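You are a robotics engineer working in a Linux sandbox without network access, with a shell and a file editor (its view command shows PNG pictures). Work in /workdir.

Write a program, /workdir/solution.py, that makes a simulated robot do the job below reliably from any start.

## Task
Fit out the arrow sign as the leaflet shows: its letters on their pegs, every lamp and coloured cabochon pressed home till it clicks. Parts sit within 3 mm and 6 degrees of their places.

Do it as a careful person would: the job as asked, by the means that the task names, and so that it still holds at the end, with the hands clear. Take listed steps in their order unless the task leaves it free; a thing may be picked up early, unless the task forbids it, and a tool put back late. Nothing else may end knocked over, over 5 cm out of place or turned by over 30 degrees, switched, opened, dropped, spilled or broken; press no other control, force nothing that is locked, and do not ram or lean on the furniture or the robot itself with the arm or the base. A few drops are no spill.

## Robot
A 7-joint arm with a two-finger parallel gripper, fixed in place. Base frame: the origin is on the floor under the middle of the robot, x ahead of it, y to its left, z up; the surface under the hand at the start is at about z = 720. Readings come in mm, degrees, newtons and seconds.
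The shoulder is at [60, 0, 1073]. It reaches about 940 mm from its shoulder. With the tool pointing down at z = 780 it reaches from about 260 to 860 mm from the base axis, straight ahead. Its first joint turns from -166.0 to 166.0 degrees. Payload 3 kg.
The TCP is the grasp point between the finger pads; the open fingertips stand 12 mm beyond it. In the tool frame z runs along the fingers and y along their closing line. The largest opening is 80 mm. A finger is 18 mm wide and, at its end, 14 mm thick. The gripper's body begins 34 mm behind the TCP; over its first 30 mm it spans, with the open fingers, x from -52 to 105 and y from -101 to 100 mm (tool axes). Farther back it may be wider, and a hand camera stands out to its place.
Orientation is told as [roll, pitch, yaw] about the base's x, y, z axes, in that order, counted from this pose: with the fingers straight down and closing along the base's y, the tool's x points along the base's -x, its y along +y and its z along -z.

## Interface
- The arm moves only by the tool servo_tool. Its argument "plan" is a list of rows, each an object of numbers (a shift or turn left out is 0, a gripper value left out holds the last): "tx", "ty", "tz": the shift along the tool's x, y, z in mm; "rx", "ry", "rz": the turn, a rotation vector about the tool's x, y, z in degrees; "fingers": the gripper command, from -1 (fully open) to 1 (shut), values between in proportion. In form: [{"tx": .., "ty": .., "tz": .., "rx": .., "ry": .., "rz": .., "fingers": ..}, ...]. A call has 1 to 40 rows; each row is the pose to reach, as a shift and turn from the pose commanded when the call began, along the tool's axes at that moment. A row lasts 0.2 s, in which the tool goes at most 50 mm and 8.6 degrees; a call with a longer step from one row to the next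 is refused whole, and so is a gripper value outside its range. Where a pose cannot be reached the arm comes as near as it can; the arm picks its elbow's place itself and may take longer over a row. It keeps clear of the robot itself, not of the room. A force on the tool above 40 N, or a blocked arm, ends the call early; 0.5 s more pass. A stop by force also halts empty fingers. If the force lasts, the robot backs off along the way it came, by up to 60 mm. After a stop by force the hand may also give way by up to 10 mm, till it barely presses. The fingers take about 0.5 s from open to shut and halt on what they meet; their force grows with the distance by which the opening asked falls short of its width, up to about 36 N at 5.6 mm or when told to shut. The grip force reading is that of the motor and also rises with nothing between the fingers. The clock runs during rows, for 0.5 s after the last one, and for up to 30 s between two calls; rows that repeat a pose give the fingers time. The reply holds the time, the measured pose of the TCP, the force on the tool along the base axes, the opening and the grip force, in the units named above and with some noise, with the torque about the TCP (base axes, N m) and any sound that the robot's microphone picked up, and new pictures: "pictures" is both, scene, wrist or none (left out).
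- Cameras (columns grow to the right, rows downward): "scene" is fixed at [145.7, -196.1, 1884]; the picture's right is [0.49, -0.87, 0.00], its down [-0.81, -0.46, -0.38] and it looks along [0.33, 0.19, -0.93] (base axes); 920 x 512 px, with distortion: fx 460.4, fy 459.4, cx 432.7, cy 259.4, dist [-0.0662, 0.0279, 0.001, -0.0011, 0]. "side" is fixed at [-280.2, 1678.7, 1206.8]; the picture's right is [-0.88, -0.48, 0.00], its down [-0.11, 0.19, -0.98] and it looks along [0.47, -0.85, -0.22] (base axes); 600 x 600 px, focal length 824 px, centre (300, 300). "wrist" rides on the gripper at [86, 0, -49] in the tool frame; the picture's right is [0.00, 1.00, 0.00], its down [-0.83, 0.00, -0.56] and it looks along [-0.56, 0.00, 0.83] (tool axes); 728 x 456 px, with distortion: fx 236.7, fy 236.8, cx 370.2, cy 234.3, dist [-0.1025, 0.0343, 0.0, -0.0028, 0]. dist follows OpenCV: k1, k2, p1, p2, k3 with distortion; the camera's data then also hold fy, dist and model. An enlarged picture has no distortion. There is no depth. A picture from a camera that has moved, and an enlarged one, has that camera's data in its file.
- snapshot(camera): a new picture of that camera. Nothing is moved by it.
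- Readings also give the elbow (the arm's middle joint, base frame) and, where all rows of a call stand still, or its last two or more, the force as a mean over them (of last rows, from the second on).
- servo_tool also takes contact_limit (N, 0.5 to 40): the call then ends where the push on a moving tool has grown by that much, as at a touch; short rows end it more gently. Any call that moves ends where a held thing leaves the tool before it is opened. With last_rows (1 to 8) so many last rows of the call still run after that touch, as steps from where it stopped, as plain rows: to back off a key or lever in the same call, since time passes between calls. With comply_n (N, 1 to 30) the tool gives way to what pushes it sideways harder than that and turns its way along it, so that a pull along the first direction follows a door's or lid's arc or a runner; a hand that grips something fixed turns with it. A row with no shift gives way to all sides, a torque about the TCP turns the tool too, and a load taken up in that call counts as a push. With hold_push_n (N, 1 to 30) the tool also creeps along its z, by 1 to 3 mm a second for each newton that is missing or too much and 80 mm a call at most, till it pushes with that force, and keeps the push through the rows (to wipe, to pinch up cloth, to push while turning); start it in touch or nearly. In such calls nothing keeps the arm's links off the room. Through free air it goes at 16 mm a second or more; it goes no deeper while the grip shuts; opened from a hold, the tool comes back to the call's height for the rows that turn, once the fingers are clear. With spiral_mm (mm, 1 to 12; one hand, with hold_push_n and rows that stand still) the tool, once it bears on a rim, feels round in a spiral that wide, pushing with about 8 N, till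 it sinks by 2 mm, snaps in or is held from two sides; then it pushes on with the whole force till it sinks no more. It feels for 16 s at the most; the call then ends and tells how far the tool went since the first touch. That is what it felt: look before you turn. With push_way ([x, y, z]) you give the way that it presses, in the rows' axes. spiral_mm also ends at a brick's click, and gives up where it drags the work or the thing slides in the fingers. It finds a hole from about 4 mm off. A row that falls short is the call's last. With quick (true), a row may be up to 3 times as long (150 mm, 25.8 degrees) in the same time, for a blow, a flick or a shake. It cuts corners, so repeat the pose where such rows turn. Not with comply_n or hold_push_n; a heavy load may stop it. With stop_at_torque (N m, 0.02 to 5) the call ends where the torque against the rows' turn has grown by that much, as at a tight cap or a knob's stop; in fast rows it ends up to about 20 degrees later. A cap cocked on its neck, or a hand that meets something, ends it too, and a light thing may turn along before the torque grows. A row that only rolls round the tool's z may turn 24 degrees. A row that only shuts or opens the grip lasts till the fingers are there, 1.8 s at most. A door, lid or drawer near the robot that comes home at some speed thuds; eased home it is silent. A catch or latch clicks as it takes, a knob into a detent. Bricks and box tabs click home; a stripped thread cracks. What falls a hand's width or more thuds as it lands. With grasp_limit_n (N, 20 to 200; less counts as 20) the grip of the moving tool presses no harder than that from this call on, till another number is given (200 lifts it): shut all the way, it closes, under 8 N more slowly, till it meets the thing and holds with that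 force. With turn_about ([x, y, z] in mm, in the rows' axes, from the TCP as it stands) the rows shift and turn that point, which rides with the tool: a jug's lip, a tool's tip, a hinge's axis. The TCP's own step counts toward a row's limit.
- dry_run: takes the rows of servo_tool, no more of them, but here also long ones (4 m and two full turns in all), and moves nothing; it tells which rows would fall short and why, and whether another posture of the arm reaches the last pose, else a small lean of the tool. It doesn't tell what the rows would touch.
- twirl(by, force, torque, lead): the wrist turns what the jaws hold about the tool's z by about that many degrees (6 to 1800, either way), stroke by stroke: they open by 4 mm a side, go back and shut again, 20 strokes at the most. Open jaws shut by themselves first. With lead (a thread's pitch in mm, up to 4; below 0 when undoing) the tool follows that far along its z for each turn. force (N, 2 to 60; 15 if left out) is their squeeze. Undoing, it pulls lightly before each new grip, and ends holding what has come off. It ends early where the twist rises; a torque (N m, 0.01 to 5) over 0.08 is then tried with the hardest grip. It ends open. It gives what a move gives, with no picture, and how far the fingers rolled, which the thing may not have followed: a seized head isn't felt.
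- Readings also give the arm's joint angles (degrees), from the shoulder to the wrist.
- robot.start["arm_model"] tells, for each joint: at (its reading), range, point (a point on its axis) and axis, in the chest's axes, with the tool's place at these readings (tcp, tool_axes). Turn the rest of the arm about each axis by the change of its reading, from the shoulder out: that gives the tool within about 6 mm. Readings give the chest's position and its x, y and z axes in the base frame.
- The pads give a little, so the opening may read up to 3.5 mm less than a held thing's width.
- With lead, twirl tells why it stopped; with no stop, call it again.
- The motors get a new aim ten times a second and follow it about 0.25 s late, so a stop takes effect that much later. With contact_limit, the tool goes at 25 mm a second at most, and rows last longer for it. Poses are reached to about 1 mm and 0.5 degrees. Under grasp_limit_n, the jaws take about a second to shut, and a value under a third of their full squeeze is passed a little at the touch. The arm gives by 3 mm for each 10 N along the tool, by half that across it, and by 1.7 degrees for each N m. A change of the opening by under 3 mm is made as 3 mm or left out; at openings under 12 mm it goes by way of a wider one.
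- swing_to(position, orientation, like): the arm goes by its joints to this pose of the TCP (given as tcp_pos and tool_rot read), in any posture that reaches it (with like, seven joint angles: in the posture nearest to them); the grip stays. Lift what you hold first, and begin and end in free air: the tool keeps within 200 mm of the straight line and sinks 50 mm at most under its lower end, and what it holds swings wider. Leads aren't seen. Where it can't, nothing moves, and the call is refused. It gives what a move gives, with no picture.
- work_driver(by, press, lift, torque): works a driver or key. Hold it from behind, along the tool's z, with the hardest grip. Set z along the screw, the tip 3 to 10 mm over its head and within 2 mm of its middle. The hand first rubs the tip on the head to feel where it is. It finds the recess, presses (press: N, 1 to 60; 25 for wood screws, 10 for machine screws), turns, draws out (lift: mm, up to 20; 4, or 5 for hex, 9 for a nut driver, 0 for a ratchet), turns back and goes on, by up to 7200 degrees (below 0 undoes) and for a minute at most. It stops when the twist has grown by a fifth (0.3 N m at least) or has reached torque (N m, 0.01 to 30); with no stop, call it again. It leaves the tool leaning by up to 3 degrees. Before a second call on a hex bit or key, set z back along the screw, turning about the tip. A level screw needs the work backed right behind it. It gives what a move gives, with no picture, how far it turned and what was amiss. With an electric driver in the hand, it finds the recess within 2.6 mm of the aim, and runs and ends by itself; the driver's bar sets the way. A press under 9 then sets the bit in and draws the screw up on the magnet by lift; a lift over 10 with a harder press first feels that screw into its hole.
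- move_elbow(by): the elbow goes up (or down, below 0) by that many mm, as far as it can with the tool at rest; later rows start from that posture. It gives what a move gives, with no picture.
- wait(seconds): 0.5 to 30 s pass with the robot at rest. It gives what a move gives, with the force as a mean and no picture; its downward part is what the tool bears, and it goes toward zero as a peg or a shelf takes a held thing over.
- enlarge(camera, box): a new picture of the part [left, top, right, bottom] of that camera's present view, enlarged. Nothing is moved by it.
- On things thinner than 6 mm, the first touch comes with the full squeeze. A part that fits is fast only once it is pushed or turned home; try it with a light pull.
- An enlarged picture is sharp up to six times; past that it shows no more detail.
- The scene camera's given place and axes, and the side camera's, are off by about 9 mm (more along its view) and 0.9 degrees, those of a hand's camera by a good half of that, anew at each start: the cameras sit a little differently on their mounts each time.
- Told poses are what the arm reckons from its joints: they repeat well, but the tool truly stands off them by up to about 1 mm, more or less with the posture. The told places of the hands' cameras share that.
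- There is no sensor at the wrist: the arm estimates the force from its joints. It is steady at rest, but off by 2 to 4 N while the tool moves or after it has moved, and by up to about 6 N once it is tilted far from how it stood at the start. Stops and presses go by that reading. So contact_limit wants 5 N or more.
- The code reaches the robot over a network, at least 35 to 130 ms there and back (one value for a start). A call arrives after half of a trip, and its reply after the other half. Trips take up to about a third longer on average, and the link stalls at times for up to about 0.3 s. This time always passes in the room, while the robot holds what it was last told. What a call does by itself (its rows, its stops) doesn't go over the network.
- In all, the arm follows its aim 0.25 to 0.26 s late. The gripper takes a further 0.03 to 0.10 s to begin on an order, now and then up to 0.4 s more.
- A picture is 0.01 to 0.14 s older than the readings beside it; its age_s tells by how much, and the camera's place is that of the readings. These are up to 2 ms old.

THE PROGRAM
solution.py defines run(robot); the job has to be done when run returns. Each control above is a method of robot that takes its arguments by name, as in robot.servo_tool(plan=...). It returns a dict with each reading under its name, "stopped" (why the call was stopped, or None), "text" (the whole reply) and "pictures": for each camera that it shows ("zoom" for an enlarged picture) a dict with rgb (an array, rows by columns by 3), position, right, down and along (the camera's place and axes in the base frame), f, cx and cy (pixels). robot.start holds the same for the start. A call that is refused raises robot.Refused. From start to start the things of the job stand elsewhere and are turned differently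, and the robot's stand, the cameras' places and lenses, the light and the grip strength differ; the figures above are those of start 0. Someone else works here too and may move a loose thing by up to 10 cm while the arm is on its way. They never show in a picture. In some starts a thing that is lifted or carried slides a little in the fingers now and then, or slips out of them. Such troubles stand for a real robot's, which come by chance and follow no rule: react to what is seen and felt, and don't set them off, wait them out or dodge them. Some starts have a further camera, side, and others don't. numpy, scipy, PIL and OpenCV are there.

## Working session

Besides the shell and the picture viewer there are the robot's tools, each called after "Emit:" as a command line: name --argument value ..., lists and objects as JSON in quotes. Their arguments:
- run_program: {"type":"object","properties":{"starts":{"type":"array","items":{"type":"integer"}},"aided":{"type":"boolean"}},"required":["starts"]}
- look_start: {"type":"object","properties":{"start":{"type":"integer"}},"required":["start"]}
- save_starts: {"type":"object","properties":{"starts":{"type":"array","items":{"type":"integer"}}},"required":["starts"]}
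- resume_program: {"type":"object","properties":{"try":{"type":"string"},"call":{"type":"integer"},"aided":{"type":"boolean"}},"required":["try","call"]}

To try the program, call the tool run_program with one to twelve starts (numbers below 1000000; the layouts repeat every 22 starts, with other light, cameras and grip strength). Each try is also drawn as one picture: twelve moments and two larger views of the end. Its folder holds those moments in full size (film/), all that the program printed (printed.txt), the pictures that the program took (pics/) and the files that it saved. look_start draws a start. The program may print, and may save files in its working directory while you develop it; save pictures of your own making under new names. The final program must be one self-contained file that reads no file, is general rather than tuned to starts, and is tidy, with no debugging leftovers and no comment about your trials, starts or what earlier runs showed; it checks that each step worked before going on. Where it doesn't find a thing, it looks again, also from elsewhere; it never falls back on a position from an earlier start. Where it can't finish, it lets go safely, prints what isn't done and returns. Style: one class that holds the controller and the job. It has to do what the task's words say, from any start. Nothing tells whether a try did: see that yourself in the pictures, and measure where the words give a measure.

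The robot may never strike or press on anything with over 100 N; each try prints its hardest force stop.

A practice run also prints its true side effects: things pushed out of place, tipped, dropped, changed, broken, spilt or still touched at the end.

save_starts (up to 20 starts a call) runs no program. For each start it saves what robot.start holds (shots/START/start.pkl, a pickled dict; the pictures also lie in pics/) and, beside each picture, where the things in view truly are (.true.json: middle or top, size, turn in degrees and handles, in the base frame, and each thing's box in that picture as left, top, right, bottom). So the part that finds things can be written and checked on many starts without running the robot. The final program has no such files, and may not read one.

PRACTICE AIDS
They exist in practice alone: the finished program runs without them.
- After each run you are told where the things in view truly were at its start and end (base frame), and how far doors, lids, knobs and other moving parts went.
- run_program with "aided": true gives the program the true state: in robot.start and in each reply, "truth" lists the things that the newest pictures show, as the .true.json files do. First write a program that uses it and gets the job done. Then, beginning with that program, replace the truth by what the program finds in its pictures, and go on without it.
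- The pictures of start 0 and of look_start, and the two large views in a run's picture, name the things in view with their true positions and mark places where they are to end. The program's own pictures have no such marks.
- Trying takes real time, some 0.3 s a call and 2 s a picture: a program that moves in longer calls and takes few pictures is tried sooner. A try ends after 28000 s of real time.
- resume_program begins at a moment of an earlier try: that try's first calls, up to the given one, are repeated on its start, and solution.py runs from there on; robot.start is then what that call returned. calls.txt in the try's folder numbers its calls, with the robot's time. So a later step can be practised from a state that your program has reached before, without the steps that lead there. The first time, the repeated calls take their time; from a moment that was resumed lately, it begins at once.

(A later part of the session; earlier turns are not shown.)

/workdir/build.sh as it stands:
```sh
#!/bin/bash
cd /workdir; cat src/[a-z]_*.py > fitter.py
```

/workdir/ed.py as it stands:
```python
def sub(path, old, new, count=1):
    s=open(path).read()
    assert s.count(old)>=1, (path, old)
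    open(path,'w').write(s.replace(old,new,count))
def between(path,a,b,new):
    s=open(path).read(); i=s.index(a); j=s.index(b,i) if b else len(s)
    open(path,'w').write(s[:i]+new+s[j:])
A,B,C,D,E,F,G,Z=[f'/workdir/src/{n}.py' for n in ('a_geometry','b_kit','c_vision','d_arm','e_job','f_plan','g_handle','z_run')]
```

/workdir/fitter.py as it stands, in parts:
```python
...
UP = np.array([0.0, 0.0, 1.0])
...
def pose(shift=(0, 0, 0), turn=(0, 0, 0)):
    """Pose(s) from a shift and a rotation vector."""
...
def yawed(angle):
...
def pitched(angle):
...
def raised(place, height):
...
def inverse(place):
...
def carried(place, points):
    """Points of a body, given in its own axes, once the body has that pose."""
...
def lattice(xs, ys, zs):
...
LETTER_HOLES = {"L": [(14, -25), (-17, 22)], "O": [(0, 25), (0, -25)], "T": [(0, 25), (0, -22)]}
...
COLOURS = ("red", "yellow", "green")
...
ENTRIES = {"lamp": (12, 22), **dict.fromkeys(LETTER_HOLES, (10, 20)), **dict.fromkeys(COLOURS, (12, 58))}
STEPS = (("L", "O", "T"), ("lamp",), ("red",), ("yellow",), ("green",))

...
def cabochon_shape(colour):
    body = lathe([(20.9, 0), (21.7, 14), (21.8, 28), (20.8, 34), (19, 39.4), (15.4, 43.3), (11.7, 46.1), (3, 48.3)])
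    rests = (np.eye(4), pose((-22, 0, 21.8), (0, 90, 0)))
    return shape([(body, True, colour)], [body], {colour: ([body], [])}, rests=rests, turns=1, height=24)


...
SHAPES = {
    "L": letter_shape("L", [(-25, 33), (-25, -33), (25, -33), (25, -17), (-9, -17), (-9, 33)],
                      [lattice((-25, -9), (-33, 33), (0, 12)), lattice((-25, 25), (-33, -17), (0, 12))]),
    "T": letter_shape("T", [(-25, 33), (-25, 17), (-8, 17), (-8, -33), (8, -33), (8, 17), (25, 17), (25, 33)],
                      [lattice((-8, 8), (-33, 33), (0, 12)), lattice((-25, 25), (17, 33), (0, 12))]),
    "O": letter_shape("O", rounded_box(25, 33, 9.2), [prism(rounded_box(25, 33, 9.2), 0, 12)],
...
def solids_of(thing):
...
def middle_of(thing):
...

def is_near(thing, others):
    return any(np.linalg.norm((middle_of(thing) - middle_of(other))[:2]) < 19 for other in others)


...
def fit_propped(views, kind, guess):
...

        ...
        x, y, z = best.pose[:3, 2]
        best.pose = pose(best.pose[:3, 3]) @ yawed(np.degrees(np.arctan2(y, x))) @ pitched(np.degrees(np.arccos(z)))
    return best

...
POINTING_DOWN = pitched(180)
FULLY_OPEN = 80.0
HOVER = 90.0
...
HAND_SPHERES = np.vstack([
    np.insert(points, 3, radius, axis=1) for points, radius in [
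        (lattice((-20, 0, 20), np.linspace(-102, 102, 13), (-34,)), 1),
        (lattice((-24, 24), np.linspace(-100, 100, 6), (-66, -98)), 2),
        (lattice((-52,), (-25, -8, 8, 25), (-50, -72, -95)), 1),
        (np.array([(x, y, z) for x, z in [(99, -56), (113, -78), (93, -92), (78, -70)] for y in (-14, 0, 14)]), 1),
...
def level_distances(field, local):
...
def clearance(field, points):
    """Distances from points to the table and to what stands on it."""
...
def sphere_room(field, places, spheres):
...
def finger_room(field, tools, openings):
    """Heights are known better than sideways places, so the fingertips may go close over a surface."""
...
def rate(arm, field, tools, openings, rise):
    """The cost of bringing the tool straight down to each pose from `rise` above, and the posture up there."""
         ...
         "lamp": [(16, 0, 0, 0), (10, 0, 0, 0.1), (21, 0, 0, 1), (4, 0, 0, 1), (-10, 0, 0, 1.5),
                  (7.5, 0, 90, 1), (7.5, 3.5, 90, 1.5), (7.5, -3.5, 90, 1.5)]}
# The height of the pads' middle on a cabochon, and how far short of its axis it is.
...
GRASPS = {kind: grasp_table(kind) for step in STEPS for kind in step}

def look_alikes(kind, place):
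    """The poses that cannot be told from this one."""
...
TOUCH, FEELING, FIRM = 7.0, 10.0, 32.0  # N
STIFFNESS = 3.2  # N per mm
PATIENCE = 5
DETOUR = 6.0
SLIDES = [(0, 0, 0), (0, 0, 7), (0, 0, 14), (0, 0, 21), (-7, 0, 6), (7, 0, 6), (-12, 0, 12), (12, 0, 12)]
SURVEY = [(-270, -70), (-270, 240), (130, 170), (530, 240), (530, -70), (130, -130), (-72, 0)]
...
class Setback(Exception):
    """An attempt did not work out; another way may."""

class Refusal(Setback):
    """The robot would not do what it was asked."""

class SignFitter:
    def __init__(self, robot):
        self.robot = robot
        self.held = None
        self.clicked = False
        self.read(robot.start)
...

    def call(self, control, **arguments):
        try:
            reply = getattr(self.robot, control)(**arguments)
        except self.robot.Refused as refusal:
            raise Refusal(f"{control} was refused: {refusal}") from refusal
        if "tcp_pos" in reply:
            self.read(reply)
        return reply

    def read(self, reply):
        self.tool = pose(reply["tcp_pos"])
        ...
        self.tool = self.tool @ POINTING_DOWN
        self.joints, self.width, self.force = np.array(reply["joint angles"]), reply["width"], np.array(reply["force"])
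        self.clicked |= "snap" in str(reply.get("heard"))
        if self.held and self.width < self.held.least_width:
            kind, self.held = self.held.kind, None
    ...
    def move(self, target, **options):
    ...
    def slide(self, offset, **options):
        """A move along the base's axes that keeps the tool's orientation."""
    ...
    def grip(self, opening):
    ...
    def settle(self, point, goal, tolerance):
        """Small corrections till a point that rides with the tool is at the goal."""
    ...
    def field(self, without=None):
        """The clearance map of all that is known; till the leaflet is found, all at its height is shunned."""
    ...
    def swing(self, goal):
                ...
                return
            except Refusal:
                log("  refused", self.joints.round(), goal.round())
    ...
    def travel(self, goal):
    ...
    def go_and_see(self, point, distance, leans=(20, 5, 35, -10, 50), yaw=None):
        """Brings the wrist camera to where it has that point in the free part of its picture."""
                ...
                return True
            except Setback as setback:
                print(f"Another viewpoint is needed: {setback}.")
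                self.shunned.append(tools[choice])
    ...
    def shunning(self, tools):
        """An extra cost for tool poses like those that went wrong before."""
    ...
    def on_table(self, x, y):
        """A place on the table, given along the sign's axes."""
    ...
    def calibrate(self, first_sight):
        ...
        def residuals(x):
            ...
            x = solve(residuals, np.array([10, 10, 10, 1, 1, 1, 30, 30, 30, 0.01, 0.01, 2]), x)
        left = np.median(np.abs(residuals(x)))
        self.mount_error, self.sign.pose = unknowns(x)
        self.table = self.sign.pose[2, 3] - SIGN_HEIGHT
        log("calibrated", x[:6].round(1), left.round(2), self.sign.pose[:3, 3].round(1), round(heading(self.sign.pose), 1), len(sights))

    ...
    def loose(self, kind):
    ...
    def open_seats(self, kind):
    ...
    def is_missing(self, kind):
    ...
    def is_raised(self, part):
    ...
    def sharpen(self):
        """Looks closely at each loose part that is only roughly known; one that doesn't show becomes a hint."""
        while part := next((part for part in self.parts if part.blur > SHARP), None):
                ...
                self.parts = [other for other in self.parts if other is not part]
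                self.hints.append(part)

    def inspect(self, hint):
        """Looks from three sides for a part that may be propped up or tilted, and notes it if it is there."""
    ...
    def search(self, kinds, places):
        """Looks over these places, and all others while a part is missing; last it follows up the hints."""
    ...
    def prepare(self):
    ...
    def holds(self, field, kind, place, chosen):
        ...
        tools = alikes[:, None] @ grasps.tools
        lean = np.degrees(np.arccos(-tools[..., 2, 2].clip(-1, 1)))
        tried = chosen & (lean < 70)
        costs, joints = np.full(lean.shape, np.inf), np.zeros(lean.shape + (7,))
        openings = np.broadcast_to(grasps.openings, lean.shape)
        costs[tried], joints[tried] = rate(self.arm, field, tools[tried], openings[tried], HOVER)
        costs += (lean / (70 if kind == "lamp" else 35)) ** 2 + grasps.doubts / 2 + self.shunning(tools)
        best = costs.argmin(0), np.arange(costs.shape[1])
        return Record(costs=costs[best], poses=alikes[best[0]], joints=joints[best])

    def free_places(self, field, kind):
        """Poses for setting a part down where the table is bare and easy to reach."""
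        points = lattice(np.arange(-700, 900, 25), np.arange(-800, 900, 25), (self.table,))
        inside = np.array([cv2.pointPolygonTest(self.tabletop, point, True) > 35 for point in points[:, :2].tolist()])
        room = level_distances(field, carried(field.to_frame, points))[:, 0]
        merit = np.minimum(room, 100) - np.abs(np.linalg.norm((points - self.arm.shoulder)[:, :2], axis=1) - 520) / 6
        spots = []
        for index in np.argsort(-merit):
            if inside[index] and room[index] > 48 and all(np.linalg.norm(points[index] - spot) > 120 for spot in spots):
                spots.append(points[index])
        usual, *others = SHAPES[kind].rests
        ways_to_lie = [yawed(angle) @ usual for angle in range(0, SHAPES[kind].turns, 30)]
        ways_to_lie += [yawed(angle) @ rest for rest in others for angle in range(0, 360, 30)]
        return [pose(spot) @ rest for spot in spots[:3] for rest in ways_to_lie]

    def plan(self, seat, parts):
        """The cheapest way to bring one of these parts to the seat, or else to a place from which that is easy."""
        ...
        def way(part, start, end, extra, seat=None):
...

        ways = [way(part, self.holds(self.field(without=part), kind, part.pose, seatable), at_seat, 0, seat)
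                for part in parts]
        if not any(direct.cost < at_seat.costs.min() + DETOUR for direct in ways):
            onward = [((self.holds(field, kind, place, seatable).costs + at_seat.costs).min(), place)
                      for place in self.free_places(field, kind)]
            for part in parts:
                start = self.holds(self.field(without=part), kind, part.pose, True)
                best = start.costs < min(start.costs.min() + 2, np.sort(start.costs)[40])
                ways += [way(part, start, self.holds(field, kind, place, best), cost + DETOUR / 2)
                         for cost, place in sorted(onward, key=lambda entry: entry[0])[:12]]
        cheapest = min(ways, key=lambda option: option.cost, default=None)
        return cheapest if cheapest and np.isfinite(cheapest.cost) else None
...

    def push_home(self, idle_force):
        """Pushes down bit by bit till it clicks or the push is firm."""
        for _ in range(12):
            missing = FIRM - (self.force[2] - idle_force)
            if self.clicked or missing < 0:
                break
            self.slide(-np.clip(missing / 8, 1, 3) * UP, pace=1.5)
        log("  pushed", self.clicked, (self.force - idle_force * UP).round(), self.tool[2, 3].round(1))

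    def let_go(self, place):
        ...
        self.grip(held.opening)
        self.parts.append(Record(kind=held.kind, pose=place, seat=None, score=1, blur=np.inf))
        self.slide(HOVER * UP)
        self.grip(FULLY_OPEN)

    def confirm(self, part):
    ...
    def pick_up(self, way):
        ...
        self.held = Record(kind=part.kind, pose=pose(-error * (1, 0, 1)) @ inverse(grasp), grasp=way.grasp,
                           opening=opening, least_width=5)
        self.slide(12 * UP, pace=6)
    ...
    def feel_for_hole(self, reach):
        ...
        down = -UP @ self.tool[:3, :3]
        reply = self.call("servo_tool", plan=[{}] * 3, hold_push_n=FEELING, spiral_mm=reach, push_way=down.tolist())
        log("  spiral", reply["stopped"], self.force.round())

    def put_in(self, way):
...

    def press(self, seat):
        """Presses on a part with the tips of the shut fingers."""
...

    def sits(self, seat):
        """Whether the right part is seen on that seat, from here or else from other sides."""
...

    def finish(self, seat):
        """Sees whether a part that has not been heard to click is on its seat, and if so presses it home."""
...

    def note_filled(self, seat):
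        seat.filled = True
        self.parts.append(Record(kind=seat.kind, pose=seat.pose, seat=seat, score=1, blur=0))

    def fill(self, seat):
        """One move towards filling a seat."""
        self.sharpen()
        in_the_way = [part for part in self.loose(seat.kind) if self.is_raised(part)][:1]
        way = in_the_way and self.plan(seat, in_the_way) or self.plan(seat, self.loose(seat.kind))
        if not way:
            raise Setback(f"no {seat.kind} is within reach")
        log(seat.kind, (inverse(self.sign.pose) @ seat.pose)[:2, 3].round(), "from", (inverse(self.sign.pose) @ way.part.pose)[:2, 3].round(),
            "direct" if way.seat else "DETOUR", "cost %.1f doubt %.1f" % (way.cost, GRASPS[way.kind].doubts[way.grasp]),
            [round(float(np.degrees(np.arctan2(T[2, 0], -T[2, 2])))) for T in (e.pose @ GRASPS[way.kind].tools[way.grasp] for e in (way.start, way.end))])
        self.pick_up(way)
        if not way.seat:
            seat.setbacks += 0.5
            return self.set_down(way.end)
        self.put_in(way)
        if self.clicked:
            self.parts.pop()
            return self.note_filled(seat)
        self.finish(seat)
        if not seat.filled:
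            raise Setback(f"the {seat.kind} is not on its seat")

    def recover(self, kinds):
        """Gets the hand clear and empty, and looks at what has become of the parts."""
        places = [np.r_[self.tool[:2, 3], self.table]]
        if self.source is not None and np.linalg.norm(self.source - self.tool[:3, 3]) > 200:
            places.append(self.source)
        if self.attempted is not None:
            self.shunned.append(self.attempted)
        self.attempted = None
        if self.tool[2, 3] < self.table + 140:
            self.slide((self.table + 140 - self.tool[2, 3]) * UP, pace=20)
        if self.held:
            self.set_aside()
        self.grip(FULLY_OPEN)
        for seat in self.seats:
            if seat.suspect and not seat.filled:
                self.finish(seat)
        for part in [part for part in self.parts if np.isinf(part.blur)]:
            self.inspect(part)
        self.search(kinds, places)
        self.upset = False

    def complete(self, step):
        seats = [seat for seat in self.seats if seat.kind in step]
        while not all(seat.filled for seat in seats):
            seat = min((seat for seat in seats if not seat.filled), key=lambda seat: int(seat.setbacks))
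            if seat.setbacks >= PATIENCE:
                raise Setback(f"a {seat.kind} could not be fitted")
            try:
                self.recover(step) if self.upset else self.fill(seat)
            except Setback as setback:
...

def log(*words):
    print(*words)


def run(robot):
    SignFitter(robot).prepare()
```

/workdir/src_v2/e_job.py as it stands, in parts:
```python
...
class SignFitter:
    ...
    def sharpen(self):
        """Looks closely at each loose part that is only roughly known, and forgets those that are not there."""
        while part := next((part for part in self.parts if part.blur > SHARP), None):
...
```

```bash
cd /workdir && python - <<'E'
from ed import *
sub(F,'''        lean = np.degrees(np.arccos(-tools[..., 2, 2].clip(-1, 1)))
        tried = chosen & (lean < 70)
        costs, joints = np.full(lean.shape, np.inf), np.zeros(lean.shape + (7,))
        openings = np.broadcast_to(grasps.openings, lean.shape)
        costs[tried], joints[tried] = rate(self.arm, field, tools[tried], openings[tried], HOVER)
        costs += (lean / (70 if kind == "lamp" else 35)) ** 2 + grasps.doubts / 2 + self.shunning(tools)
''','''        leaning = lean_cost(kind, tools)
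        tried = chosen & np.isfinite(leaning)
        costs, joints = np.full(tried.shape, np.inf), np.zeros(tried.shape + (7,))
        openings = np.broadcast_to(grasps.openings, tried.shape)
        costs[tried], joints[tried] = rate(self.arm, field, tools[tried], openings[tried], HOVER)
        costs += leaning + grasps.doubts / 2 + self.shunning(tools)
''')
sub(F,'''                best = start.costs < min(start.costs.min() + 2, np.sort(start.costs)[40])
                ways += [way(part, start, self.holds(field, kind, place, best), cost + DETOUR / 2)
                         for cost, place in sorted(onward, key=lambda entry: entry[0])[:12]]
''','''                for cost, place in sorted(onward, key=lambda entry: entry[0])[:12]:
                    hope = start.costs + lean_cost(kind, place @ GRASPS[kind].tools)
                    end = self.holds(field, kind, place, hope < min(hope.min() + 3, np.sort(hope)[60]))
                    ways.append(way(part, start, end, cost + DETOUR / 2))
''')
sub(D,"def look_alikes(kind",'''def lean_cost(kind, tools):
    lean = np.degrees(np.arccos(-tools[..., 2, 2].clip(-1, 1)))
    return np.where(lean < 70, (lean / (70 if kind == "lamp" else 35)) ** 2, np.inf)


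def look_alikes(kind''')
E
./build.sh; cat > t_state.py <<'E'
import sys,pickle,time
import fitter; from fitter import *
for f in sys.argv[1:]:
    j=SignFitter.__new__(SignFitter); vars(j).update(pickle.load(open(f,'rb')))
    seat=next(s for st in STEPS for s in j.seats if not s.filled and s.kind in st)
    t=time.time(); way=j.plan(seat,j.loose(seat.kind))
    if not way: print(f,seat.kind,'none'); continue
    g=GRASPS[seat.kind]; lean=[round(float(np.degrees(np.arccos(-(e.pose@g.tools[way.grasp])[2,2])))) for e in (way.start,way.end)]
    print(f,seat.kind,'cost %.1f'%way.cost,'direct' if way.seat else 'detour',g.doubts[way.grasp].round(1),g.exact[way.grasp],lean,way.end.pose[:3,2].round(2),way.end.pose[:3,3].round(),'%.1fs'%(time.time()-t))
E
python t_state.py runs/023_*/state*.pkl runs/022_start{58,61,63}/state.pkl
```

```text
runs/023_start89/state782.pkl yellow cost 15.3 detour 0.0 True [56, 35] [1. 0. 0.] [ 328. -425.  742.] 4.5s
runs/023_start90/state731.pkl lamp none
runs/023_start92/state1038.pkl yellow cost 18.0 detour 0.0 True [36, 55] [ 0.87 -0.5   0.  ] [431. 511. 742.] 4.1s
runs/023_start92/state366.pkl L none
runs/023_start93/state606.pkl red none
runs/023_start94/state733.pkl lamp none
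runs/023_start95/state639.pkl red cost 16.4 detour 1.8 False [34, 45] [1. 0. 0.] [  3. 600. 741.] 3.7s
runs/023_start96/state766.pkl red none
runs/023_start98/state503.pkl lamp none
runs/022_start58/state.pkl green cost 11.2 detour 3.1 False [15, 15] [ 0.87 -0.5   0.  ] [ 431. -339.  743.] 3.9s
runs/022_start61/state.pkl red cost 7.8 detour 0.0 True [10, 10] [1. 0. 0.] [628. 175. 742.] 4.6s
runs/022_start63/state.pkl red cost 6.8 detour 0.0 True [5, 5] [0.5  0.87 0.  ] [139. 531. 743.] 3.3s
```

```bash
cd /workdir && python - <<'E'
from ed import *
sub(B,"rests = (np.eye(4), pose((-22, 0, 21.8), (0, 90, 0)))","rests = (np.eye(4), pose((-22, 0, 21.8), (0, 90, 0)), pose((0, 0, 49), (0, 180, 0)))")
between(F,"    def free_places","    def plan",'''    def free_places(self, field, kind):
        """For each way a part can rest, poses for setting it down where the table is bare and easy to reach."""
        points = lattice(np.arange(-700, 900, 25), np.arange(-800, 900, 25), (self.table,))
        inside = np.array([cv2.pointPolygonTest(self.tabletop, point, True) > 35 for point in points[:, :2].tolist()])
        room = level_distances(field, carried(field.to_frame, points))[:, 0]
        merit = np.minimum(room, 100) - np.abs(np.linalg.norm((points - self.arm.shoulder)[:, :2], axis=1) - 520) / 6
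        spots = []
        for index in np.argsort(-merit):
            if inside[index] and room[index] > 48 and all(np.linalg.norm(points[index] - spot) > 120 for spot in spots):
                spots.append(points[index])
        return [[pose(spot) @ yawed(angle) @ rest for spot in spots[:3] for angle in range(0, yaw_period(kind, rest), 30)]
                for rest in SHAPES[kind].rests]

''')
between(F,"            onward = [(","            for part in parts:",'''            onward = []
            for places in self.free_places(field, kind):
                costs = [min((self.holds(field, kind, place, seatable).costs + at_seat.costs).min(), ROUNDABOUT) for place in places]
                onward += sorted(zip(costs, places), key=lambda entry: entry[0])[:12]
''')
sub(F,"for cost, place in sorted(onward, key=lambda entry: entry[0])[:12]:","for cost, place in onward:")
sub(E,"DETOUR = 6.0\n","DETOUR, ROUNDABOUT = 6.0, 30.0  # the cost of setting a part down once, or twice, on its way\n")
between(D,"def look_alikes(kind",None,'''def yaw_period(kind, place):
    """After how many degrees about the vertical a part in that pose looks the same."""
    if kind in LETTER_HOLES:
        return SHAPES[kind].turns
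    return 15 if abs(place[2, 2]) > 0.7 else 360


def look_alikes(kind, place):
    """The poses that cannot be told from this one."""
    return place @ yawed(np.arange(0, 360, yaw_period(kind, place)))
''')
sub(G,"for place in self.free_places(field, kind)]","for place in sum(self.free_places(field, kind), [])]")
sub(E,'''    one that doesn't show becomes a hint''','x') if 0 else None
sub(E,"; one that doesn't show becomes a hint.",", and forgets those that are not there.")
sub(E,"                self.hints.append(part)\n\n    def inspect","                if self.is_missing(part.kind):\n                    self.inspect(part)\n\n    def inspect")
E
./build.sh; python t_state.py runs/023_start{89,92,93,95,96}/state*.pkl
```

```text
runs/023_start89/state782.pkl yellow cost 15.1 detour 0.0 True [40, 50] [-0.5   0.87  0.  ] [536. 381. 742.] 5.7s
runs/023_start92/state1038.pkl yellow cost 18.0 detour 0.0 True [36, 55] [ 0.87 -0.5   0.  ] [431. 511. 742.] 5.2s
runs/023_start92/state366.pkl L none
runs/023_start93/state606.pkl red none
runs/023_start95/state639.pkl red cost 16.4 detour 1.8 False [34, 45] [1. 0. 0.] [  3. 600. 741.] 4.0s
runs/023_start96/state766.pkl red cost 33.4 detour 0.0 True [20, 5] [ 0.  0. -1.] [325. 550. 770.] 5.1s
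```

```bash
cd /workdir && python - <<'E'
import pickle
from fitter import *
j=SignFitter.__new__(SignFitter); vars(j).update(pickle.load(open('runs/023_start93/state606.pkl','rb')))
S=inverse(j.sign.pose)
for p in j.parts:
    if not p.seat: print(p.kind,(S@p.pose)[:3,3].round(),(S@p.pose)[:3,2].round(2),carried(S,[middle_of(p)]).round())
print((S@j.leaflet.pose)[:3,3].round())
p=j.loose('red')[0]; f=j.field(without=p); g=GRASPS['red']
T=(look_alikes('red',p.pose)[:,None]@g.tools); ok=np.isfinite(lean_cost('red',T)); op=np.broadcast_to(g.openings,ok.shape)[ok]; T=T[ok]
a=sphere_room(f,T,HAND_SPHERES); b=finger_room(f,T,op); print(len(T),(a>3).sum(),(b>1.4).sum(),((a>3)&(b>1.4)).sum())
c=j.holds(f,'red',p.pose,True).costs; print(np.sort(c)[:10])
E
```

```text
yellow [253. 188. -30.] [-0. -0.  1.] [[253. 188.  -6.]]
green [399. 190. -30.] [-0. -0.  1.] [[399. 190.  -6.]]
yellow [540. 129. -30.] [-0. -0.  1.] [[540. 129.  -6.]]
yellow [473. 193. -30.] [-0.  0.  1.] [[473. 193.  -6.]]
green [ 285. -150.  -30.] [-0. -0.  1.] [[ 285. -150.   -6.]]
red [226. 220.  18.] [-0.27 -0.26 -0.93] [[221. 216.  -2.]]
[172. 264. -30.]
8292 108 942 0
[inf inf inf inf inf inf inf inf inf inf]
```

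```bash
cd /workdir && python - <<'E'
from ed import *
sub(B,'''def is_near(thing, others):
    return any(np.linalg.norm((middle_of(thing) - middle_of(other))[:2]) < 19 for other in others)''','''def top_of(thing):
    return np.r_[middle_of(thing)[:2], np.vstack(solids_of(thing))[:, 2].max()]


def is_near(thing, others, distance=19):
    return any(np.linalg.norm((middle_of(thing) - middle_of(other))[:2]) < distance for other in others)''')
sub(F,"def plan(self, seat, parts):","def plan(self, seat, parts, only_aside=False):")
sub(F,"at_seat, 0, seat)\n                for part in parts]","at_seat, 0, seat)\n                for part in parts if not only_aside]")
open(F,'a').write('''
    def next_way(self, seat):
        """What to move next for a seat: a part that lies on the sign, else any, else one that hems them in."""
        parts = self.loose(seat.kind)
        tries = [(seat, [part]) for part in parts if self.is_raised(part)] + [(seat, parts)]
        tries += [(other_seat, [other], True) for kind in GRASPS if kind != seat.kind for other in self.loose(kind)
                  for other_seat in self.open_seats(kind)[:1] if is_near(other, parts, 80)]
        return next(filter(None, itertools.starmap(self.plan, tries)), None) if parts else None
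''')
between(G,"    def press(self","    def sits",'''    def touch(self, thing, opening, leans, onward=(0, 0, 0)):
        """Lowers the fingertips on to a thing, with room to go on from there. Gives the force felt before the touch."""
        grid, top, field = lattice(range(0, 360, 15), leans, (0,)), top_of(thing), self.field(without=thing)
        tools = pose(top) @ yawed(grid[:, 0]) @ POINTING_DOWN @ pitched(grid[:, 1]) @ pose((0, 0, -12))
        costs, joints = rate(self.arm, field, tools, opening, HOVER)
        costs += rate(self.arm, field, pose(onward) @ tools, opening, HOVER)[0] + self.shunning(tools)
        best = np.argmin(costs + np.abs(grid[:, 1]) / 5 + np.abs(np.nan_to_num(joints) - self.joints).max(1) / 200)
        if np.isinf(costs[best]):
            raise Setback(f"the top of the {thing.kind} is out of reach")
        self.attempted = tools[best]
        self.travel(joints[best])
        self.move(raised(tools[best], 22), opening=opening)
        self.settle((0, 0, 12), top + 22 * UP, 0.4)
        idle_force = self.force[2]
        self.lower(tools[best, 2, 3] - 2, pace=2)
        log("  touching", (self.tool[2, 3] - tools[best, 2, 3]).round(1))
        if self.tool[2, 3] - tools[best, 2, 3] > 8:
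            raise Setback("the fingers met something")
        return idle_force

    def withdraw(self):
        self.slide(HOVER * UP)
        self.grip(FULLY_OPEN)

    def press(self, seat):
        """Presses a part home with the tips of the shut fingers."""
        self.clicked = False
        self.push_home(self.touch(seat, 0, (0, -10, 10)))
        self.withdraw()

    def dislodge(self, part):
        """Drags a part that offers no grip towards open ground, under the fingertips."""
        middle = middle_of(part)
        paths = carried(yawed(np.arange(0, 360, 10)), lattice((10, 20, 30, 45, 60), (0,), (0,)))
        room = clearance(self.field(without=part), middle + paths).sum(1)
        drag = paths[np.argmax(room - np.linalg.norm(middle + paths[:, -1] - self.on_table(176, 0), axis=1) / 30), -1]
        log("  dragging", (drag @ self.sign.pose[:3, :3]).round())
        idle_force = self.touch(part, 12, (0, -15, 15, 30, 45), drag)
        self.slide(drag, pace=4, contact_limit=FEELING)
        log("  dragged", self.force.round(), self.tool[:3, 3].round())
        self.slide(6 * UP, pace=2)
        self.withdraw()
        part.pose, part.blur = pose(np.r_[self.tool[:2, 3] - middle[:2], 0]) @ part.pose, np.inf

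''')
sub(G,"        idle_force = self.touch(part, 12, (0, -15, 15, 30, 45), drag)\n","        self.touch(part, 12, (0, -15, 15, 30, 45), drag)\n        start = self.tool\n")
sub(G,'''        self.slide(6 * UP, pace=2)
        self.withdraw()
        part.pose, part.blur = pose(np.r_[self.tool[:2, 3] - middle[:2], 0]) @ part.pose, np.inf
''','''        part.pose, part.blur = pose((self.tool - start)[:3, 3]) @ part.pose, np.inf
        self.slide(6 * UP, pace=2)
        self.withdraw()
''')
sub(G,"blur=np.inf))\n        self.slide(HOVER * UP)\n        self.grip(FULLY_OPEN)\n","blur=np.inf))\n        self.withdraw()\n")
between(G,"        in_the_way = [","            raise Setback(f\"no {seat.kind} is within",'''        way, parts = self.next_way(seat), self.loose(seat.kind)
        if not way:
            if parts:
                self.dislodge(parts[int(seat.setbacks) % len(parts)])
''')
sub(G,'log(seat.kind, (inverse','log(way.kind, (inverse')
E
./build.sh; sed -i 's/j.plan(seat,j.loose(seat.kind))/j.next_way(seat)/; s/g=GRASPS\[seat.kind\]/g=GRASPS[way.kind]/; s/print(f,seat.kind,.cost/print(f,way.kind,'"'"'cost/' t_state.py; python t_state.py runs/023_start{93,98}/state*.pkl
cat > dev_resume.py <<'E'
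import sys,time,traceback,pickle
sys.path.insert(0,'/workdir')
from harness import Rec
import fitter, numpy as np
from fitter import *
def run(robot):
    f=open('log.txt','w'); r=Rec(robot)
    fitter.log=lambda *a:print(r.n,*a,file=f,flush=True)
    states=[pickle.load(open(s,'rb')) for s in STATES]
    st=min(states,key=lambda s:np.linalg.norm(s['tool'][:3,3]-robot.start['tcp_pos']))
    j=SignFitter.__new__(SignFitter); vars(j).update(st); j.robot=r; j.read(robot.start); j.upset=False; j.shunned=[]
    for s in j.seats: s.setbacks=0
    t=time.time()
    try: j.complete(next(st for st in STEPS if any(j.open_seats(k) for k in st)))
    except Exception: print(traceback.format_exc()[-400:])
    finally: r.save(state=dict(sign=j.sign,rack=j.rack,leaflet=j.leaflet,parts=j.parts,mount=j.mount_error))
    print('filled',sum(s.filled for s in j.seats),'real %.0f'%(time.time()-t))
import glob
STATES=glob.glob('/workdir/runs/*/state[0-9]*.pkl')
E
cp dev_resume.py solution.py
```

```text
runs/023_start93/state606.pkl yellow cost 5.1 detour 0.0 True [15, 15] [0. 0. 1.] [ 25. 575. 720.] 7.6s
runs/023_start98/state503.pkl lamp none
```

```bash
cd /workdir && for a in 98:503 93:606 89:782; do s=${a%:*}; n=${a#*:}; python t_calls.py runs/023_start$s $((n-1))-$n | cut -c1-60; sed -n "$((n-1)),$((n+1))p" runs/023_start$s/calls.txt; done
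```

```text
502 swing  [-19.2, 695.8, 935.6] [0.0, 20.2, 164.9] F [0.4, 
503 enlarge [101, 8, 644, 348]
502 806.6 s enlarge
503 810.7 s servo_tool
504 813.0 s swing_to
605 swing  [650.1, 262.7, 948.0] [-0.1, 20.0, 150.0] F [-2.1
606 enlarge [100, 9, 636, 345]
605 993.0 s enlarge
606 998.6 s servo_tool
607 1000.1 s swing_to
781 swing  [458.6, -332.9, 949.1] [0.1, 20.1, -44.7] F [-0.4
782 enlarge [112, 19, 625, 340]
781 1285.5 s enlarge
782 1291.8 s servo_tool
783 1293.6 s swing_to
```

Emit:
resume_program --try "023_start98" --call 501 --aided true

```text
start 98: the program ran to its end; ended at 924 s after 74 calls; force stops 0; side effects: none; picture: runs/024_start98/film.png
truly, at the start (base frame, mm): angled letter middle [21.0, 724.0, 726.0], turned 88.0 degrees; round letter middle [190.0, 440.0, 726.0], turned -15.0 degrees; crossed letter middle [72.0, 625.0, 726.0], turned -49.0 degrees; round letter middle [212.0, 800.0, 726.0], turned -96.0 degrees; plug-in lamp middle [318.0, 634.0, 730.0], turned -177.0 degrees; plug-in lamp middle [288.0, 329.0, 730.0], turned -135.0 degrees; plug-in lamp middle [212.0, 545.0, 730.0], turned -16.0 degrees; plug-in lamp middle [445.0, 634.0, 730.0], turned 163.0 degrees; plug-in lamp middle [272.0, 585.0, 730.0], turned -177.0 degrees; plug-in lamp middle [161.0, 755.0, 730.0], turned 34.0 degrees; plug-in lamp middle [407.0, 765.0, 730.0], turned 159.0 degrees; plug-in lamp middle [124.0, 497.0, 730.0], turned -129.0 degrees; cabochon middle [672.0, 382.0, 744.0], turned 155.0 degrees; cabochon middle [758.0, 278.0, 744.0], turned 157.0 degrees; cabochon middle [690.0, 166.0, 744.0], turned 136.0 degrees; cabochon middle [883.0, 228.0, 744.0], turned -58.0 degrees
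truly, at the end (base frame, mm): angled letter middle [311.0, 545.0, 756.0], turned -45.0 degrees; round letter middle [357.0, 497.0, 756.0], turned 135.0 degrees; crossed letter middle [405.0, 451.0, 756.0], turned -45.0 degrees; round letter middle [451.0, 405.0, 756.0], turned 135.0 degrees; plug-in lamp middle [322.0, 635.0, 730.0], turned -16.0 degrees; plug-in lamp middle [269.0, 488.0, 772.0], turned 98.0 degrees; plug-in lamp middle [332.0, 425.0, 772.0], turned -101.0 degrees; plug-in lamp middle [431.0, 524.0, 772.0], turned -10.0 degrees; plug-in lamp middle [557.0, 299.0, 772.0], turned -115.0 degrees; plug-in lamp middle [494.0, 461.0, 772.0], turned 6.0 degrees; plug-in lamp middle [504.0, 351.0, 772.0], turned -25.0 degrees; plug-in lamp middle [297.0, 615.0, 732.0], turned -131.0 degrees; cabochon middle [672.0, 382.0, 744.0], turned 155.0 degrees; cabochon middle [758.0, 278.0, 744.0], turned 157.0 degrees; cabochon middle [690.0, 166.0, 744.0], turned 136.0 degrees; cabochon middle [883.0, 228.0, 744.0], turned -58.0 degrees
filled 12 real 149
```

```bash
cd /workdir; cut -c1-110 runs/024_start98/log.txt; cat runs/024_start98/printed.txt
```

```text
0   dragging [  5. -60.   0.]
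6   touching -0.5
7   dragged [ 2. -0. -1.] [228. 540. 753.]
10 SETBACK no lamp is within reach
18   inspected lamp 0.16 1.0 [-51.1 -65.    3.3] [-0.32  0.92  0.21]
26 forgotten lamp [226. 533. 730.]
28 lamp [337.  -0.] from [-67. -22.] DETOUR cost 8.9 doubt 2.4 [10, 10]
31   seen [ 0.  -0.1  0. ] [-0.   0.   0.2] room 1.5
35   gripped [0.3 0.3 0.7] 28.1 19.5 [-0.2  0.3  1.5]
40   set down -0.1 19.5
45 lamp [337.  -0.] from [-290.  -88.] direct cost 1.1 doubt 0.0 [40, -48]
47   seen [ 0.1 -0.3  0.1] [ 0.1 -0.  -0.2] room 6.3
54   gripped [-0.1  0.2 -0.5] 20.5 19.5 [ 1.  -1.5  0.9]
64   lowered [-0.3  0.6 11.2] False 19.5
65   spiral stopped in row 3: it sank and bears again, or is held from two sides; the commanded pose is now th
65   felt [1.1 0.4 1.7] False 19.5
69   pushed True [-9. -6. 24.] 781.0
filled 12 real 149
```

```bash
cd /workdir && awk '$1>=795' runs/023_start95/log.txt | cut -c1-130; grep -h -c pressing runs/023_*/log.txt | tr '\n' ' '; grep -H -A1 pressing runs/023_*/log.txt | grep pushed | cut -c6-80;  grep -H 'pushed False' runs/023_*/log.txt | cut -c6-80
```

```text
795 green [178.  70.] from [618.  58.] direct cost 0.3 doubt 0.0 [0, 0]
797   seen [-0.1 -1.  -0. ] [-0.  0. -0.] room 11.5
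803   gripped [-0.7 -0.8  0.1] 43.5 42.0 [-0.3  0.7 -0.5]
806 DROP green u 0.99 [183.  73. 109.]
808 SETBACK injected
811   sits 0.97 1.0 [0.4 0.5 1.1] [ 0.6 -0.1  0.2]
817   pressing 1.2
817   pushed True [-0.  1. -0.] 811.6
823 green [ -0. -70.] from [413. -73.] direct cost 1.9 doubt 0.6 [20, 20]
825   seen [-1.6 -1.  -0.6] [ 0.7  0.  -1.9] room 11.5
832   gripped [ 0.  1. -0.] 43.5 41.7 [1.1 0.4 0.1]
835 DROP green u 0.42 [332. -31. 116.]
837 SETBACK injected
839   sits 0.0 0.0 [-0. -0.  0.] [-0. -0.  0.]
841   sits 0.0 0.86 [-0. -0.  0.] [-0. -0.  0.]
843   sits 0.0 1.0 [-0. -0.  0.] [-0. -0.  0.]
845   sits 0.0 1.0 [-0. -0.  0.] [-0. -0.  0.]
855 green [ -0. -70.] from [ 256. -179.] DETOUR cost 12.5 doubt 2.5 [-15, -15]
857   seen [-0.  -1.7  0. ] [-0.   0.  -0.1] room 5.0
864   gripped [ 0.6 -0.3  0.3] 53.9 42.3 [0.7 1.1 0. ]
867   refused [ 45.  12.   6. 153. 116. -15. -63.] [  18.   14.   10.  132.   54.   19. -117.]
872   set down -0.4 42.0
877 green [ -0. -70.] from [484. -96.] direct cost 4.6 doubt 0.0 [50, -40]
879   seen [-0.3  0.3 -0.4] [-0.1  0.   0.1] room 11.7
883   gripped [-0.   0.1 -0.1] 43.5 41.4 [ 0.8  1.1 -1.5]
889   in hand 0.58 [-0.9 -0.3  0.1] [ 0.1  0.8 -0.1]
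889   sign 0.94 1 [-1.  -0.8  0.2]
896   lowered [-0.2 -0.2 11.9] False 41.4
897   spiral stopped in row 3: it sank and bears again, or is held from two sides; the commanded pose is now the measured one [-0.
897   felt [0.1 1.7 1. ] False 41.4
899   pushed True [-3. -7. 20.] 768.8
0 0 0 0 0 0 0 1 0 0 0 0 023_start95/log.txt-817   pushed True [-0.  1. -0.] 811.6
023_start96/log.txt:341   pushed False [-1. -2. 32.] 776.9
```

```bash
cd /workdir && python t_calls.py runs/023_start95 815-819 | cut -c1-250;  awk '$1>=325 && $1<=400' runs/023_start96/log.txt | cut -c1-110; python t_calls.py runs/023_start96 337-343 | cut -c1-210
```

```text
815 servo 1r [0.0, 0.7, -0.2, 0.0, 0.0, 0.0] [492.8, 390.9, 832.3] [0.0, -0.1, 90.1] F [0.2, 0.4, 0.9] T [0.23, 0.09, 0.1] w 0.0 q [47, 27, -5, 120, 4, 33, -51]  
816 servo 1r [0.7, -0.3, -0.1, 0.0, 0.0, 0.0] [493.2, 389.3, 832.3] [0.0, -0.1, 90.0] F [0.1, 0.2, 0.8] T [0.26, 0.22, 0.11] w 0.0 q [47, 27, -5, 120, 4, 33, -51]  
817 servo 12r [0.0, 0.0, 23.9, 0.0, 0.0, 0.0] [493.4, 389.9, 811.6] [0.0, -0.1, 90.0] F [-0.1, 0.6, 0.7] T [0.14, -0.03, 0.07] w 0.0 q [46, 30, -4, 120, 4, 31, -51] stopped in row 12: the force on the tool changed b snap
818 servo 3r [-0.2, 0.0, -90.0, 0.0, 0.0, 0.0] [493.1, 389.6, 902.2] [0.0, -0.2, 90.1] F [0.7, 1.0, 0.2] T [0.0, -0.03, -0.15] w 0.0 q [46, 19, -4, 120, 2, 41, -50]  
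819 servo 1r [0.0, 0.0, 0.0, 0.0, 0.0, 0.0, -1.0] [493.3, 389.7, 901.4] [0.0, -0.1, 90.1] F [0.5, 0.9, -0.1] T [-0.12, 0.04, -0.02] w 79.8 q [46, 19, -4, 120, 2, 41, -50]  
325   gripped [0.4 0.5 0.1] 20.5 19.5 [0.7 0.4 2.7]
330   sign 0.74 1 [-0.   0.3  0.1]
334   lowered [-0.9  0.5 11.5] False 19.5
335   spiral stopped in row 3: it sank and bears again, or is held from two sides; the commanded pose is now t
335   felt [-1.9  0.1  2.6] False 19.5
341   pushed False [-1. -2. 32.] 776.9
345 lamp [ 89. -70.] from [ 41. 181.] DETOUR cost 7.2 doubt 1.0 [5, 5]
348   seen [ 0.4 -0.3  0. ] [-0.   0.   0.1] room 6.3
355   gripped [ 0.4 -0.1  0.4] 38.5 37.6 [-1.1  0.3  2.8]
358 SETBACK the lamp left the fingers
366 lamp [178. -70.] from [-338.  -96.] direct cost 4.2 doubt 0.0 [50, -38]
368   seen [ 0.4 -1.2  0.5] [ 0.2 -0.  -0.2] room 6.3
375   gripped [-0.3 -0.5  0.3] 20.5 19.5 [-2.1 -0.6  4.6]
384   lowered [-0.4  1.3  2.7] False 19.5
387   pushed True [-5.  5. 21.] 781.7
391 lamp [337.   0.] from [112. 132.] DETOUR cost 6.0 doubt 2.0 [0, 0]
394   seen [ 0.7 -1.   0. ] [-0.   0.  -0.3] room 6.3
337 servo 2r [-2.4, 0.0, 1.0, 0.0, 0.0, 0.0] [333.9, 260.1, 777.6] [-1.1, 68.1, 103.1] F [0.3, -0.6, 20.6] T [0.1, 0.46, -0.2] w 19.5 q [68, 38, -6, 123, -36, 81, -14]  
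338 servo 2r [-1.6, 0.0, 0.6, 0.0, 0.0, 0.0] [334.0, 260.2, 777.0] [-0.1, 68.4, 104.0] F [-0.1, -0.9, 25.5] T [-0.13, 0.66, -0.22] w 19.5 q [68, 39, -6, 123, -36, 81, -15]  
339 servo 1r [-1.0, 0.0, 0.4, 0.0, 0.0, 0.0] [334.0, 260.2, 777.0] [-0.1, 68.4, 104.0] F [-0.6, -1.3, 27.8] T [-0.16, 0.67, -0.2] w 19.5 q [68, 39, -6, 123, -36, 81, -15]  
340 servo 1r [-0.9, 0.0, 0.4, 0.0, 0.0, 0.0] [334.0, 260.3, 776.9] [-0.1, 68.5, 104.0] F [-0.9, -1.6, 31.5] T [-0.21, 0.67, -0.21] w 19.5 q [68, 39, -6, 123, -36, 81, -15]  
341 servo 1r [-0.9, 0.0, 0.4, 0.0, 0.0, 0.0] [334.0, 260.3, 776.9] [-0.1, 68.6, 104.0] F [-1.2, -1.9, 35.0] T [-0.23, 0.66, -0.21] w 19.5 q [68, 39, -6, 123, -36, 81, -15]  
342 servo 3r [9.2, -0.0, -3.6, 0.0, 0.0, 0.0] [333.6, 259.4, 777.1] [-1.1, 67.8, 103.3] F [1.6, 1.9, 3.2] T [0.3, 0.49, -0.15] w 19.5 q [68, 38, -6, 123, -36, 80, -14]  
343 servo 1r [0.0, 0.0, 0.0, 0.0, 0.0, 0.0, 0.3] [333.6, 259.4, 777.0] [-1.0, 67.8, 103.3] F [1.5, 1.2, 3.2] T [0.31, 0.47, -0.12] w 29.4 q [68, 38, -6, 123, -36, 80, -14]  snap
```

```bash
cd /workdir && grep -h calibrated runs/02[023]_*/log.txt | sed 's/.*\] \([0-9.]*\) \[.*/\1/' | sort -n | sed -n '1p;$p' | tr '\n' ' '; python t_stats.py 023 | cut -c1-220 | grep -v "^     " ; python - <<'E'
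from ed import *
# one exception class; clicks heard in every reply
between(E,"class Refusal","class SignFitter","")
between(E,"    def call(self","    def read(self",'''    def call(self, control, **arguments):
        reply = getattr(self.robot, control)(**arguments)
        self.clicked |= "snap" in str(reply.get("heard"))
        if "tcp_pos" in reply:
            self.read(reply)
        return reply

''')
sub(E,'''reply["width"], np.array(reply["force"])
        self.clicked |= "snap" in str(reply.get("heard"))
        if self.held and self.width < self.held.least_width:''','''reply["width"], np.array(reply["force"])
        if self.held and self.width < EMPTY:''')
sub(G,"opening=opening, least_width=5)","opening=opening)")
sub(D,"FULLY_OPEN = 80.0","FULLY_OPEN, EMPTY = 80.0, 5.0")
sub(E,"        self.robot = robot\n","        self.robot = robot\n        self.mishaps = Setback, robot.Refused\n")
sub(E,"except Refusal:","except self.robot.Refused:")
sub(E,'''            except Setback as setback:
                print(f"Another viewpoint is needed: {setback}.")''','''            except self.mishaps as mishap:
                print(f"Another viewpoint is needed: {mishap}.")''')
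sub(E,"PATIENCE = 5","PATIENCE = 8  # setbacks for each seat")
sub(E,'''        left = np.median(np.abs(residuals(x)))
''','''        log("residual", np.median(np.abs(residuals(x))).round(2))
        if np.median(np.abs(residuals(x))) > 2:
            raise Setback("the views of the sign do not agree")
''')
sub(E,"x[:6].round(1), left.round(2),","x[:6].round(1),")
sub(C,"np.arccos(z)","np.arccos(np.clip(z, -1, 1))")
sub(D,"(7.5, 0, 90, 1), (7.5, 3.5, 90, 1.5), (7.5, -3.5, 90, 1.5)","(7.5, 0, 90, 3.5), (7.5, 3.5, 90, 4.5), (7.5, -3.5, 90, 4.5)")
between(G,"    def push_home","        log(\"  pushed\"",'''    def push_home(self, idle_force):
        """Pushes down bit by bit till the part has clicked and bears on its seat, or the push is firm."""
        for _ in range(12):
            push = self.force[2] - idle_force
            if push > (FEELING if self.clicked else FIRM):
                break
            self.slide(-np.clip((FIRM - push) / 8, 1, 3) * UP, pace=1.5)
''')
sub(G,'''        reply = self.call("servo_tool", plan=[{}] * 3''','''        self.call("servo_tool", plan=[{}] * 3''')
sub(G,'''        log("  spiral", reply["stopped"], self.force.round())\n''','')
sub(G,"        self.clicked = False\n        self.push_home(self.touch","        self.push_home(self.touch")
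between(G,"    def finish(self","    def fill(self",'''    def note_filled(self, seat):
        seat.filled, seat.suspect = True, False
        self.parts = [part for part in self.parts if part.seat or not is_near(part, [seat], 10)]
        self.parts.append(Record(kind=seat.kind, pose=seat.pose, seat=seat, score=1, blur=0))

    def finish(self, seat):
        """Sees whether a part has come to its seat, and presses it home if it has yet to click."""
        seat.suspect = False
        if self.sits(seat):
            if seat.kind not in LETTER_HOLES and not self.clicked:
                self.press(seat)
            if seat.kind in LETTER_HOLES or self.clicked:
                self.note_filled(seat)

''')
between(G,"        if not way.seat:\n            seat.setbacks",None,'''        if not way.seat:
            seat.setbacks += 0.5
            self.set_down(way.end)
            return
        self.put_in(way)
        if self.clicked and seat.kind not in LETTER_HOLES:
            self.note_filled(seat)
        else:
            self.finish(seat)
        if not seat.filled:
            raise Setback(f"the {seat.kind} is not home")

    def free_hand(self):
        """Lifts the hand clear of the work and lays down what it holds."""
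        if self.tool[2, 3] < self.table + 140:
            self.slide((self.table + 140 - self.tool[2, 3]) * UP, pace=20)
        if self.held:
            self.set_aside()
        self.grip(FULLY_OPEN)

    def recover(self, kinds):
        """Frees the hand after a setback and looks at what has become of the parts."""
        places = [np.r_[self.tool[:2, 3], self.table]]
        if self.source is not None and np.linalg.norm(self.source - self.tool[:3, 3]) > 200:
            places.append(self.source)
        if self.attempted is not None:
            self.shunned.append(self.attempted)
        self.attempted = None
        self.free_hand()
        for seat in self.seats:
            if seat.suspect:
                self.finish(seat)
        for part in [part for part in self.parts if np.isinf(part.blur)]:
            self.inspect(part)
        self.search(kinds, places)

    def complete(self, kinds):
        """One step of the leaflet. A seat that gives trouble waits for the others."""
        upset = False
        while seats := [seat for seat in self.seats if seat.kind in kinds and not seat.filled]:
            seat = min(seats, key=lambda entry: int(entry.setbacks))
            if seat.setbacks >= PATIENCE:
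                raise Setback(f"a {NAMES[seat.kind]} could not be fitted")
            try:
                if upset:
                    self.recover(kinds)
                else:
                    self.fill(seat)
                upset = False
            except self.mishaps as mishap:
                log("SETBACK", mishap)
                print(f"Setback: {mishap}.")
                seat.setbacks += 1
                upset = True

    def stand_clear(self):
        try:
            self.free_hand()
        except self.mishaps:
            if self.held:
                self.lower(self.table + 15, pace=5)
                self.let_go(self.tool @ self.held.pose)
        if self.sign:
            self.go_and_see(self.on_table(176, 0), 350)

    def work(self):
        try:
            self.prepare()
            for kinds in STEPS:
                self.complete(kinds)
            print("The sign is fitted out.")
        except self.mishaps as mishap:
            undone = [NAMES[seat.kind] for seat in self.seats if not seat.filled] or ["all parts"]
            print(f"Stopping because {mishap}. Not fitted: {', '.join(undone)}.")
        finally:
            self.stand_clear()
''')
sub(B,'STEPS = (','NAMES = {"lamp": "lamp", **{kind: f"letter {kind}" for kind in LETTER_HOLES},\n         **{kind: f"{kind} cabochon" for kind in COLOURS}}\nSTEPS = (')
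import re
for p in (E,G):
    s=open(p).read()
    s=re.sub(r'(Setback\(f"[^"]*?)\{((?:\w+\.)*kind)\}',r'\1{NAMES[\2]}',s)
    open(p,'w').write(s)
open(Z,'w').write('''

def log(*words):
    pass


def run(robot):
    SignFitter(robot).work()
''')
E
cat > strip.py <<'E'
import ast
s=open('/workdir/fitter.py').read(); L=s.split('\n'); kill=set()
for n in ast.walk(ast.parse(s)):
    if isinstance(n,ast.Expr) and isinstance(n.value,ast.Call) and getattr(n.value.func,'id','')=='log': kill|=set(range(n.lineno-1,n.end_lineno))
    if isinstance(n,ast.FunctionDef) and n.name=='log': kill|=set(range(n.lineno-1,n.end_lineno+2))
out='\n'.join(l for i,l in enumerate(L) if i not in kill); ast.parse(out)
open('/workdir/final.py','w').write(out)
E
echo 'python strip.py' >> build.sh; ./build.sh; awk 'length>120{print FILENAME":"FNR": "length}' final.py | wc -l; grep -n 'NAMES' final.py | wc -l
```

```text
0.13 0.31 ('cab', 'felt') 40 z [-1.5 -0.8  0.1  0.3  0.7  0.9  2.4] stuck 0 lateral [0.9 1.6 2.5]
('cab', 'hand') 89 median [ 0.7 -0.7  0.1  0.5  0.   0.2  0. ] mad [0.1 0.7 0.4 0.4 0.1 0.6 0. ] min agrees 0.47
('cab', 'lowered') 89 z [-0.4  0.   0.5  0.9 10.7 11.6 13.4] stuck 40 lateral [0.5 0.9 1.3]
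('cab', 'not seen') [('90:1030', 0.57, 1.0), ('90:1089', 0.13, 1.0), ('92:912', 0.55, 1.0), ('94:876', 0.0, 1.0), ('99:561', 0.0, 1.0)] 5
('cab', 'pushed') 90 Fz [ 0. 15. 19. 22. 24.] no click 0
('cab', 'sign') 89 shift [0.4 0.9 1.3]
('lamp', 'not seen') [('92:680', 0.21, 0.86), ('94:379', 0.0, 1.0), ('99:448', 0.73, 0.59)] 3
('lamp', 'sign') 46 shift [0.4 0.7 1.2]
('lampA', 'felt') 6 z [0.  0.4 0.8 1.  1.9 3.  3.5] stuck 0 lateral [2.4 3.2 3.5]
('lampA', 'lowered') 32 z [-0.1  0.5  1.   1.7  2.6 11.2 12. ] stuck 6 lateral [0.7 1.3 1.4]
('lampA', 'pushed') 32 Fz [18. 22. 25. 28. 32.] no click 1
('lampB', 'felt') 9 z [-0.8 -0.6 -0.1  0.1  1.2  1.7  2.4] stuck 0 lateral [1.8 3.1 3.1]
('lampB', 'lowered') 59 z [-0.8  0.5  0.8  1.4  2.   8.  12.1] stuck 9 lateral [0.7 1.2 1.5]
('lampB', 'pushed') 59 Fz [20. 23. 25. 27. 31.] no click 0
('letter', 'felt') 6 z [-0.8 -0.5  0.2  0.9  1.1  1.6  2. ] stuck 0 lateral [1.4 2.7 2.9]
('letter', 'hand') 47 median [ 0.8  0.2  0.  -0.1  0.  -0.1  0. ] mad [0.1 0.6 0.3 0.5 0.1 0.2 0.1] min agrees 0.55
('letter', 'lowered') 47 z [-0.4 -0.3 -0.1  0.1  0.5  9.1 12.6] stuck 6 lateral [0.5 0.7 1.3]
('letter', 'not seen') [('90:142', 0.39, 1.0)] 1
('letter', 'sign') 55 shift [0.5 1.  1.9]
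0
0Traceback (most recent call last):
  File "/workdir/strip.py", line 6, in <module>
    out='\n'.join(l for i,l in enumerate(L) if i not in kill); ast.parse(out)
                                                               ~~~~~~~~~^^^^^
    return compile(source, filename, mode, flags,
                   _feature_version=feature_version, optimize=optimize)
  File "<unknown>", line 1042
    if found and found.agrees > 0.55 and found.visible > 0.35:
    ^^
IndentationError: expected an indented block after 'if' statement on line 1041
awk: fatal: cannot open file `final.py' for reading: No such file or directory
grep: final.py: No such file or directory
```

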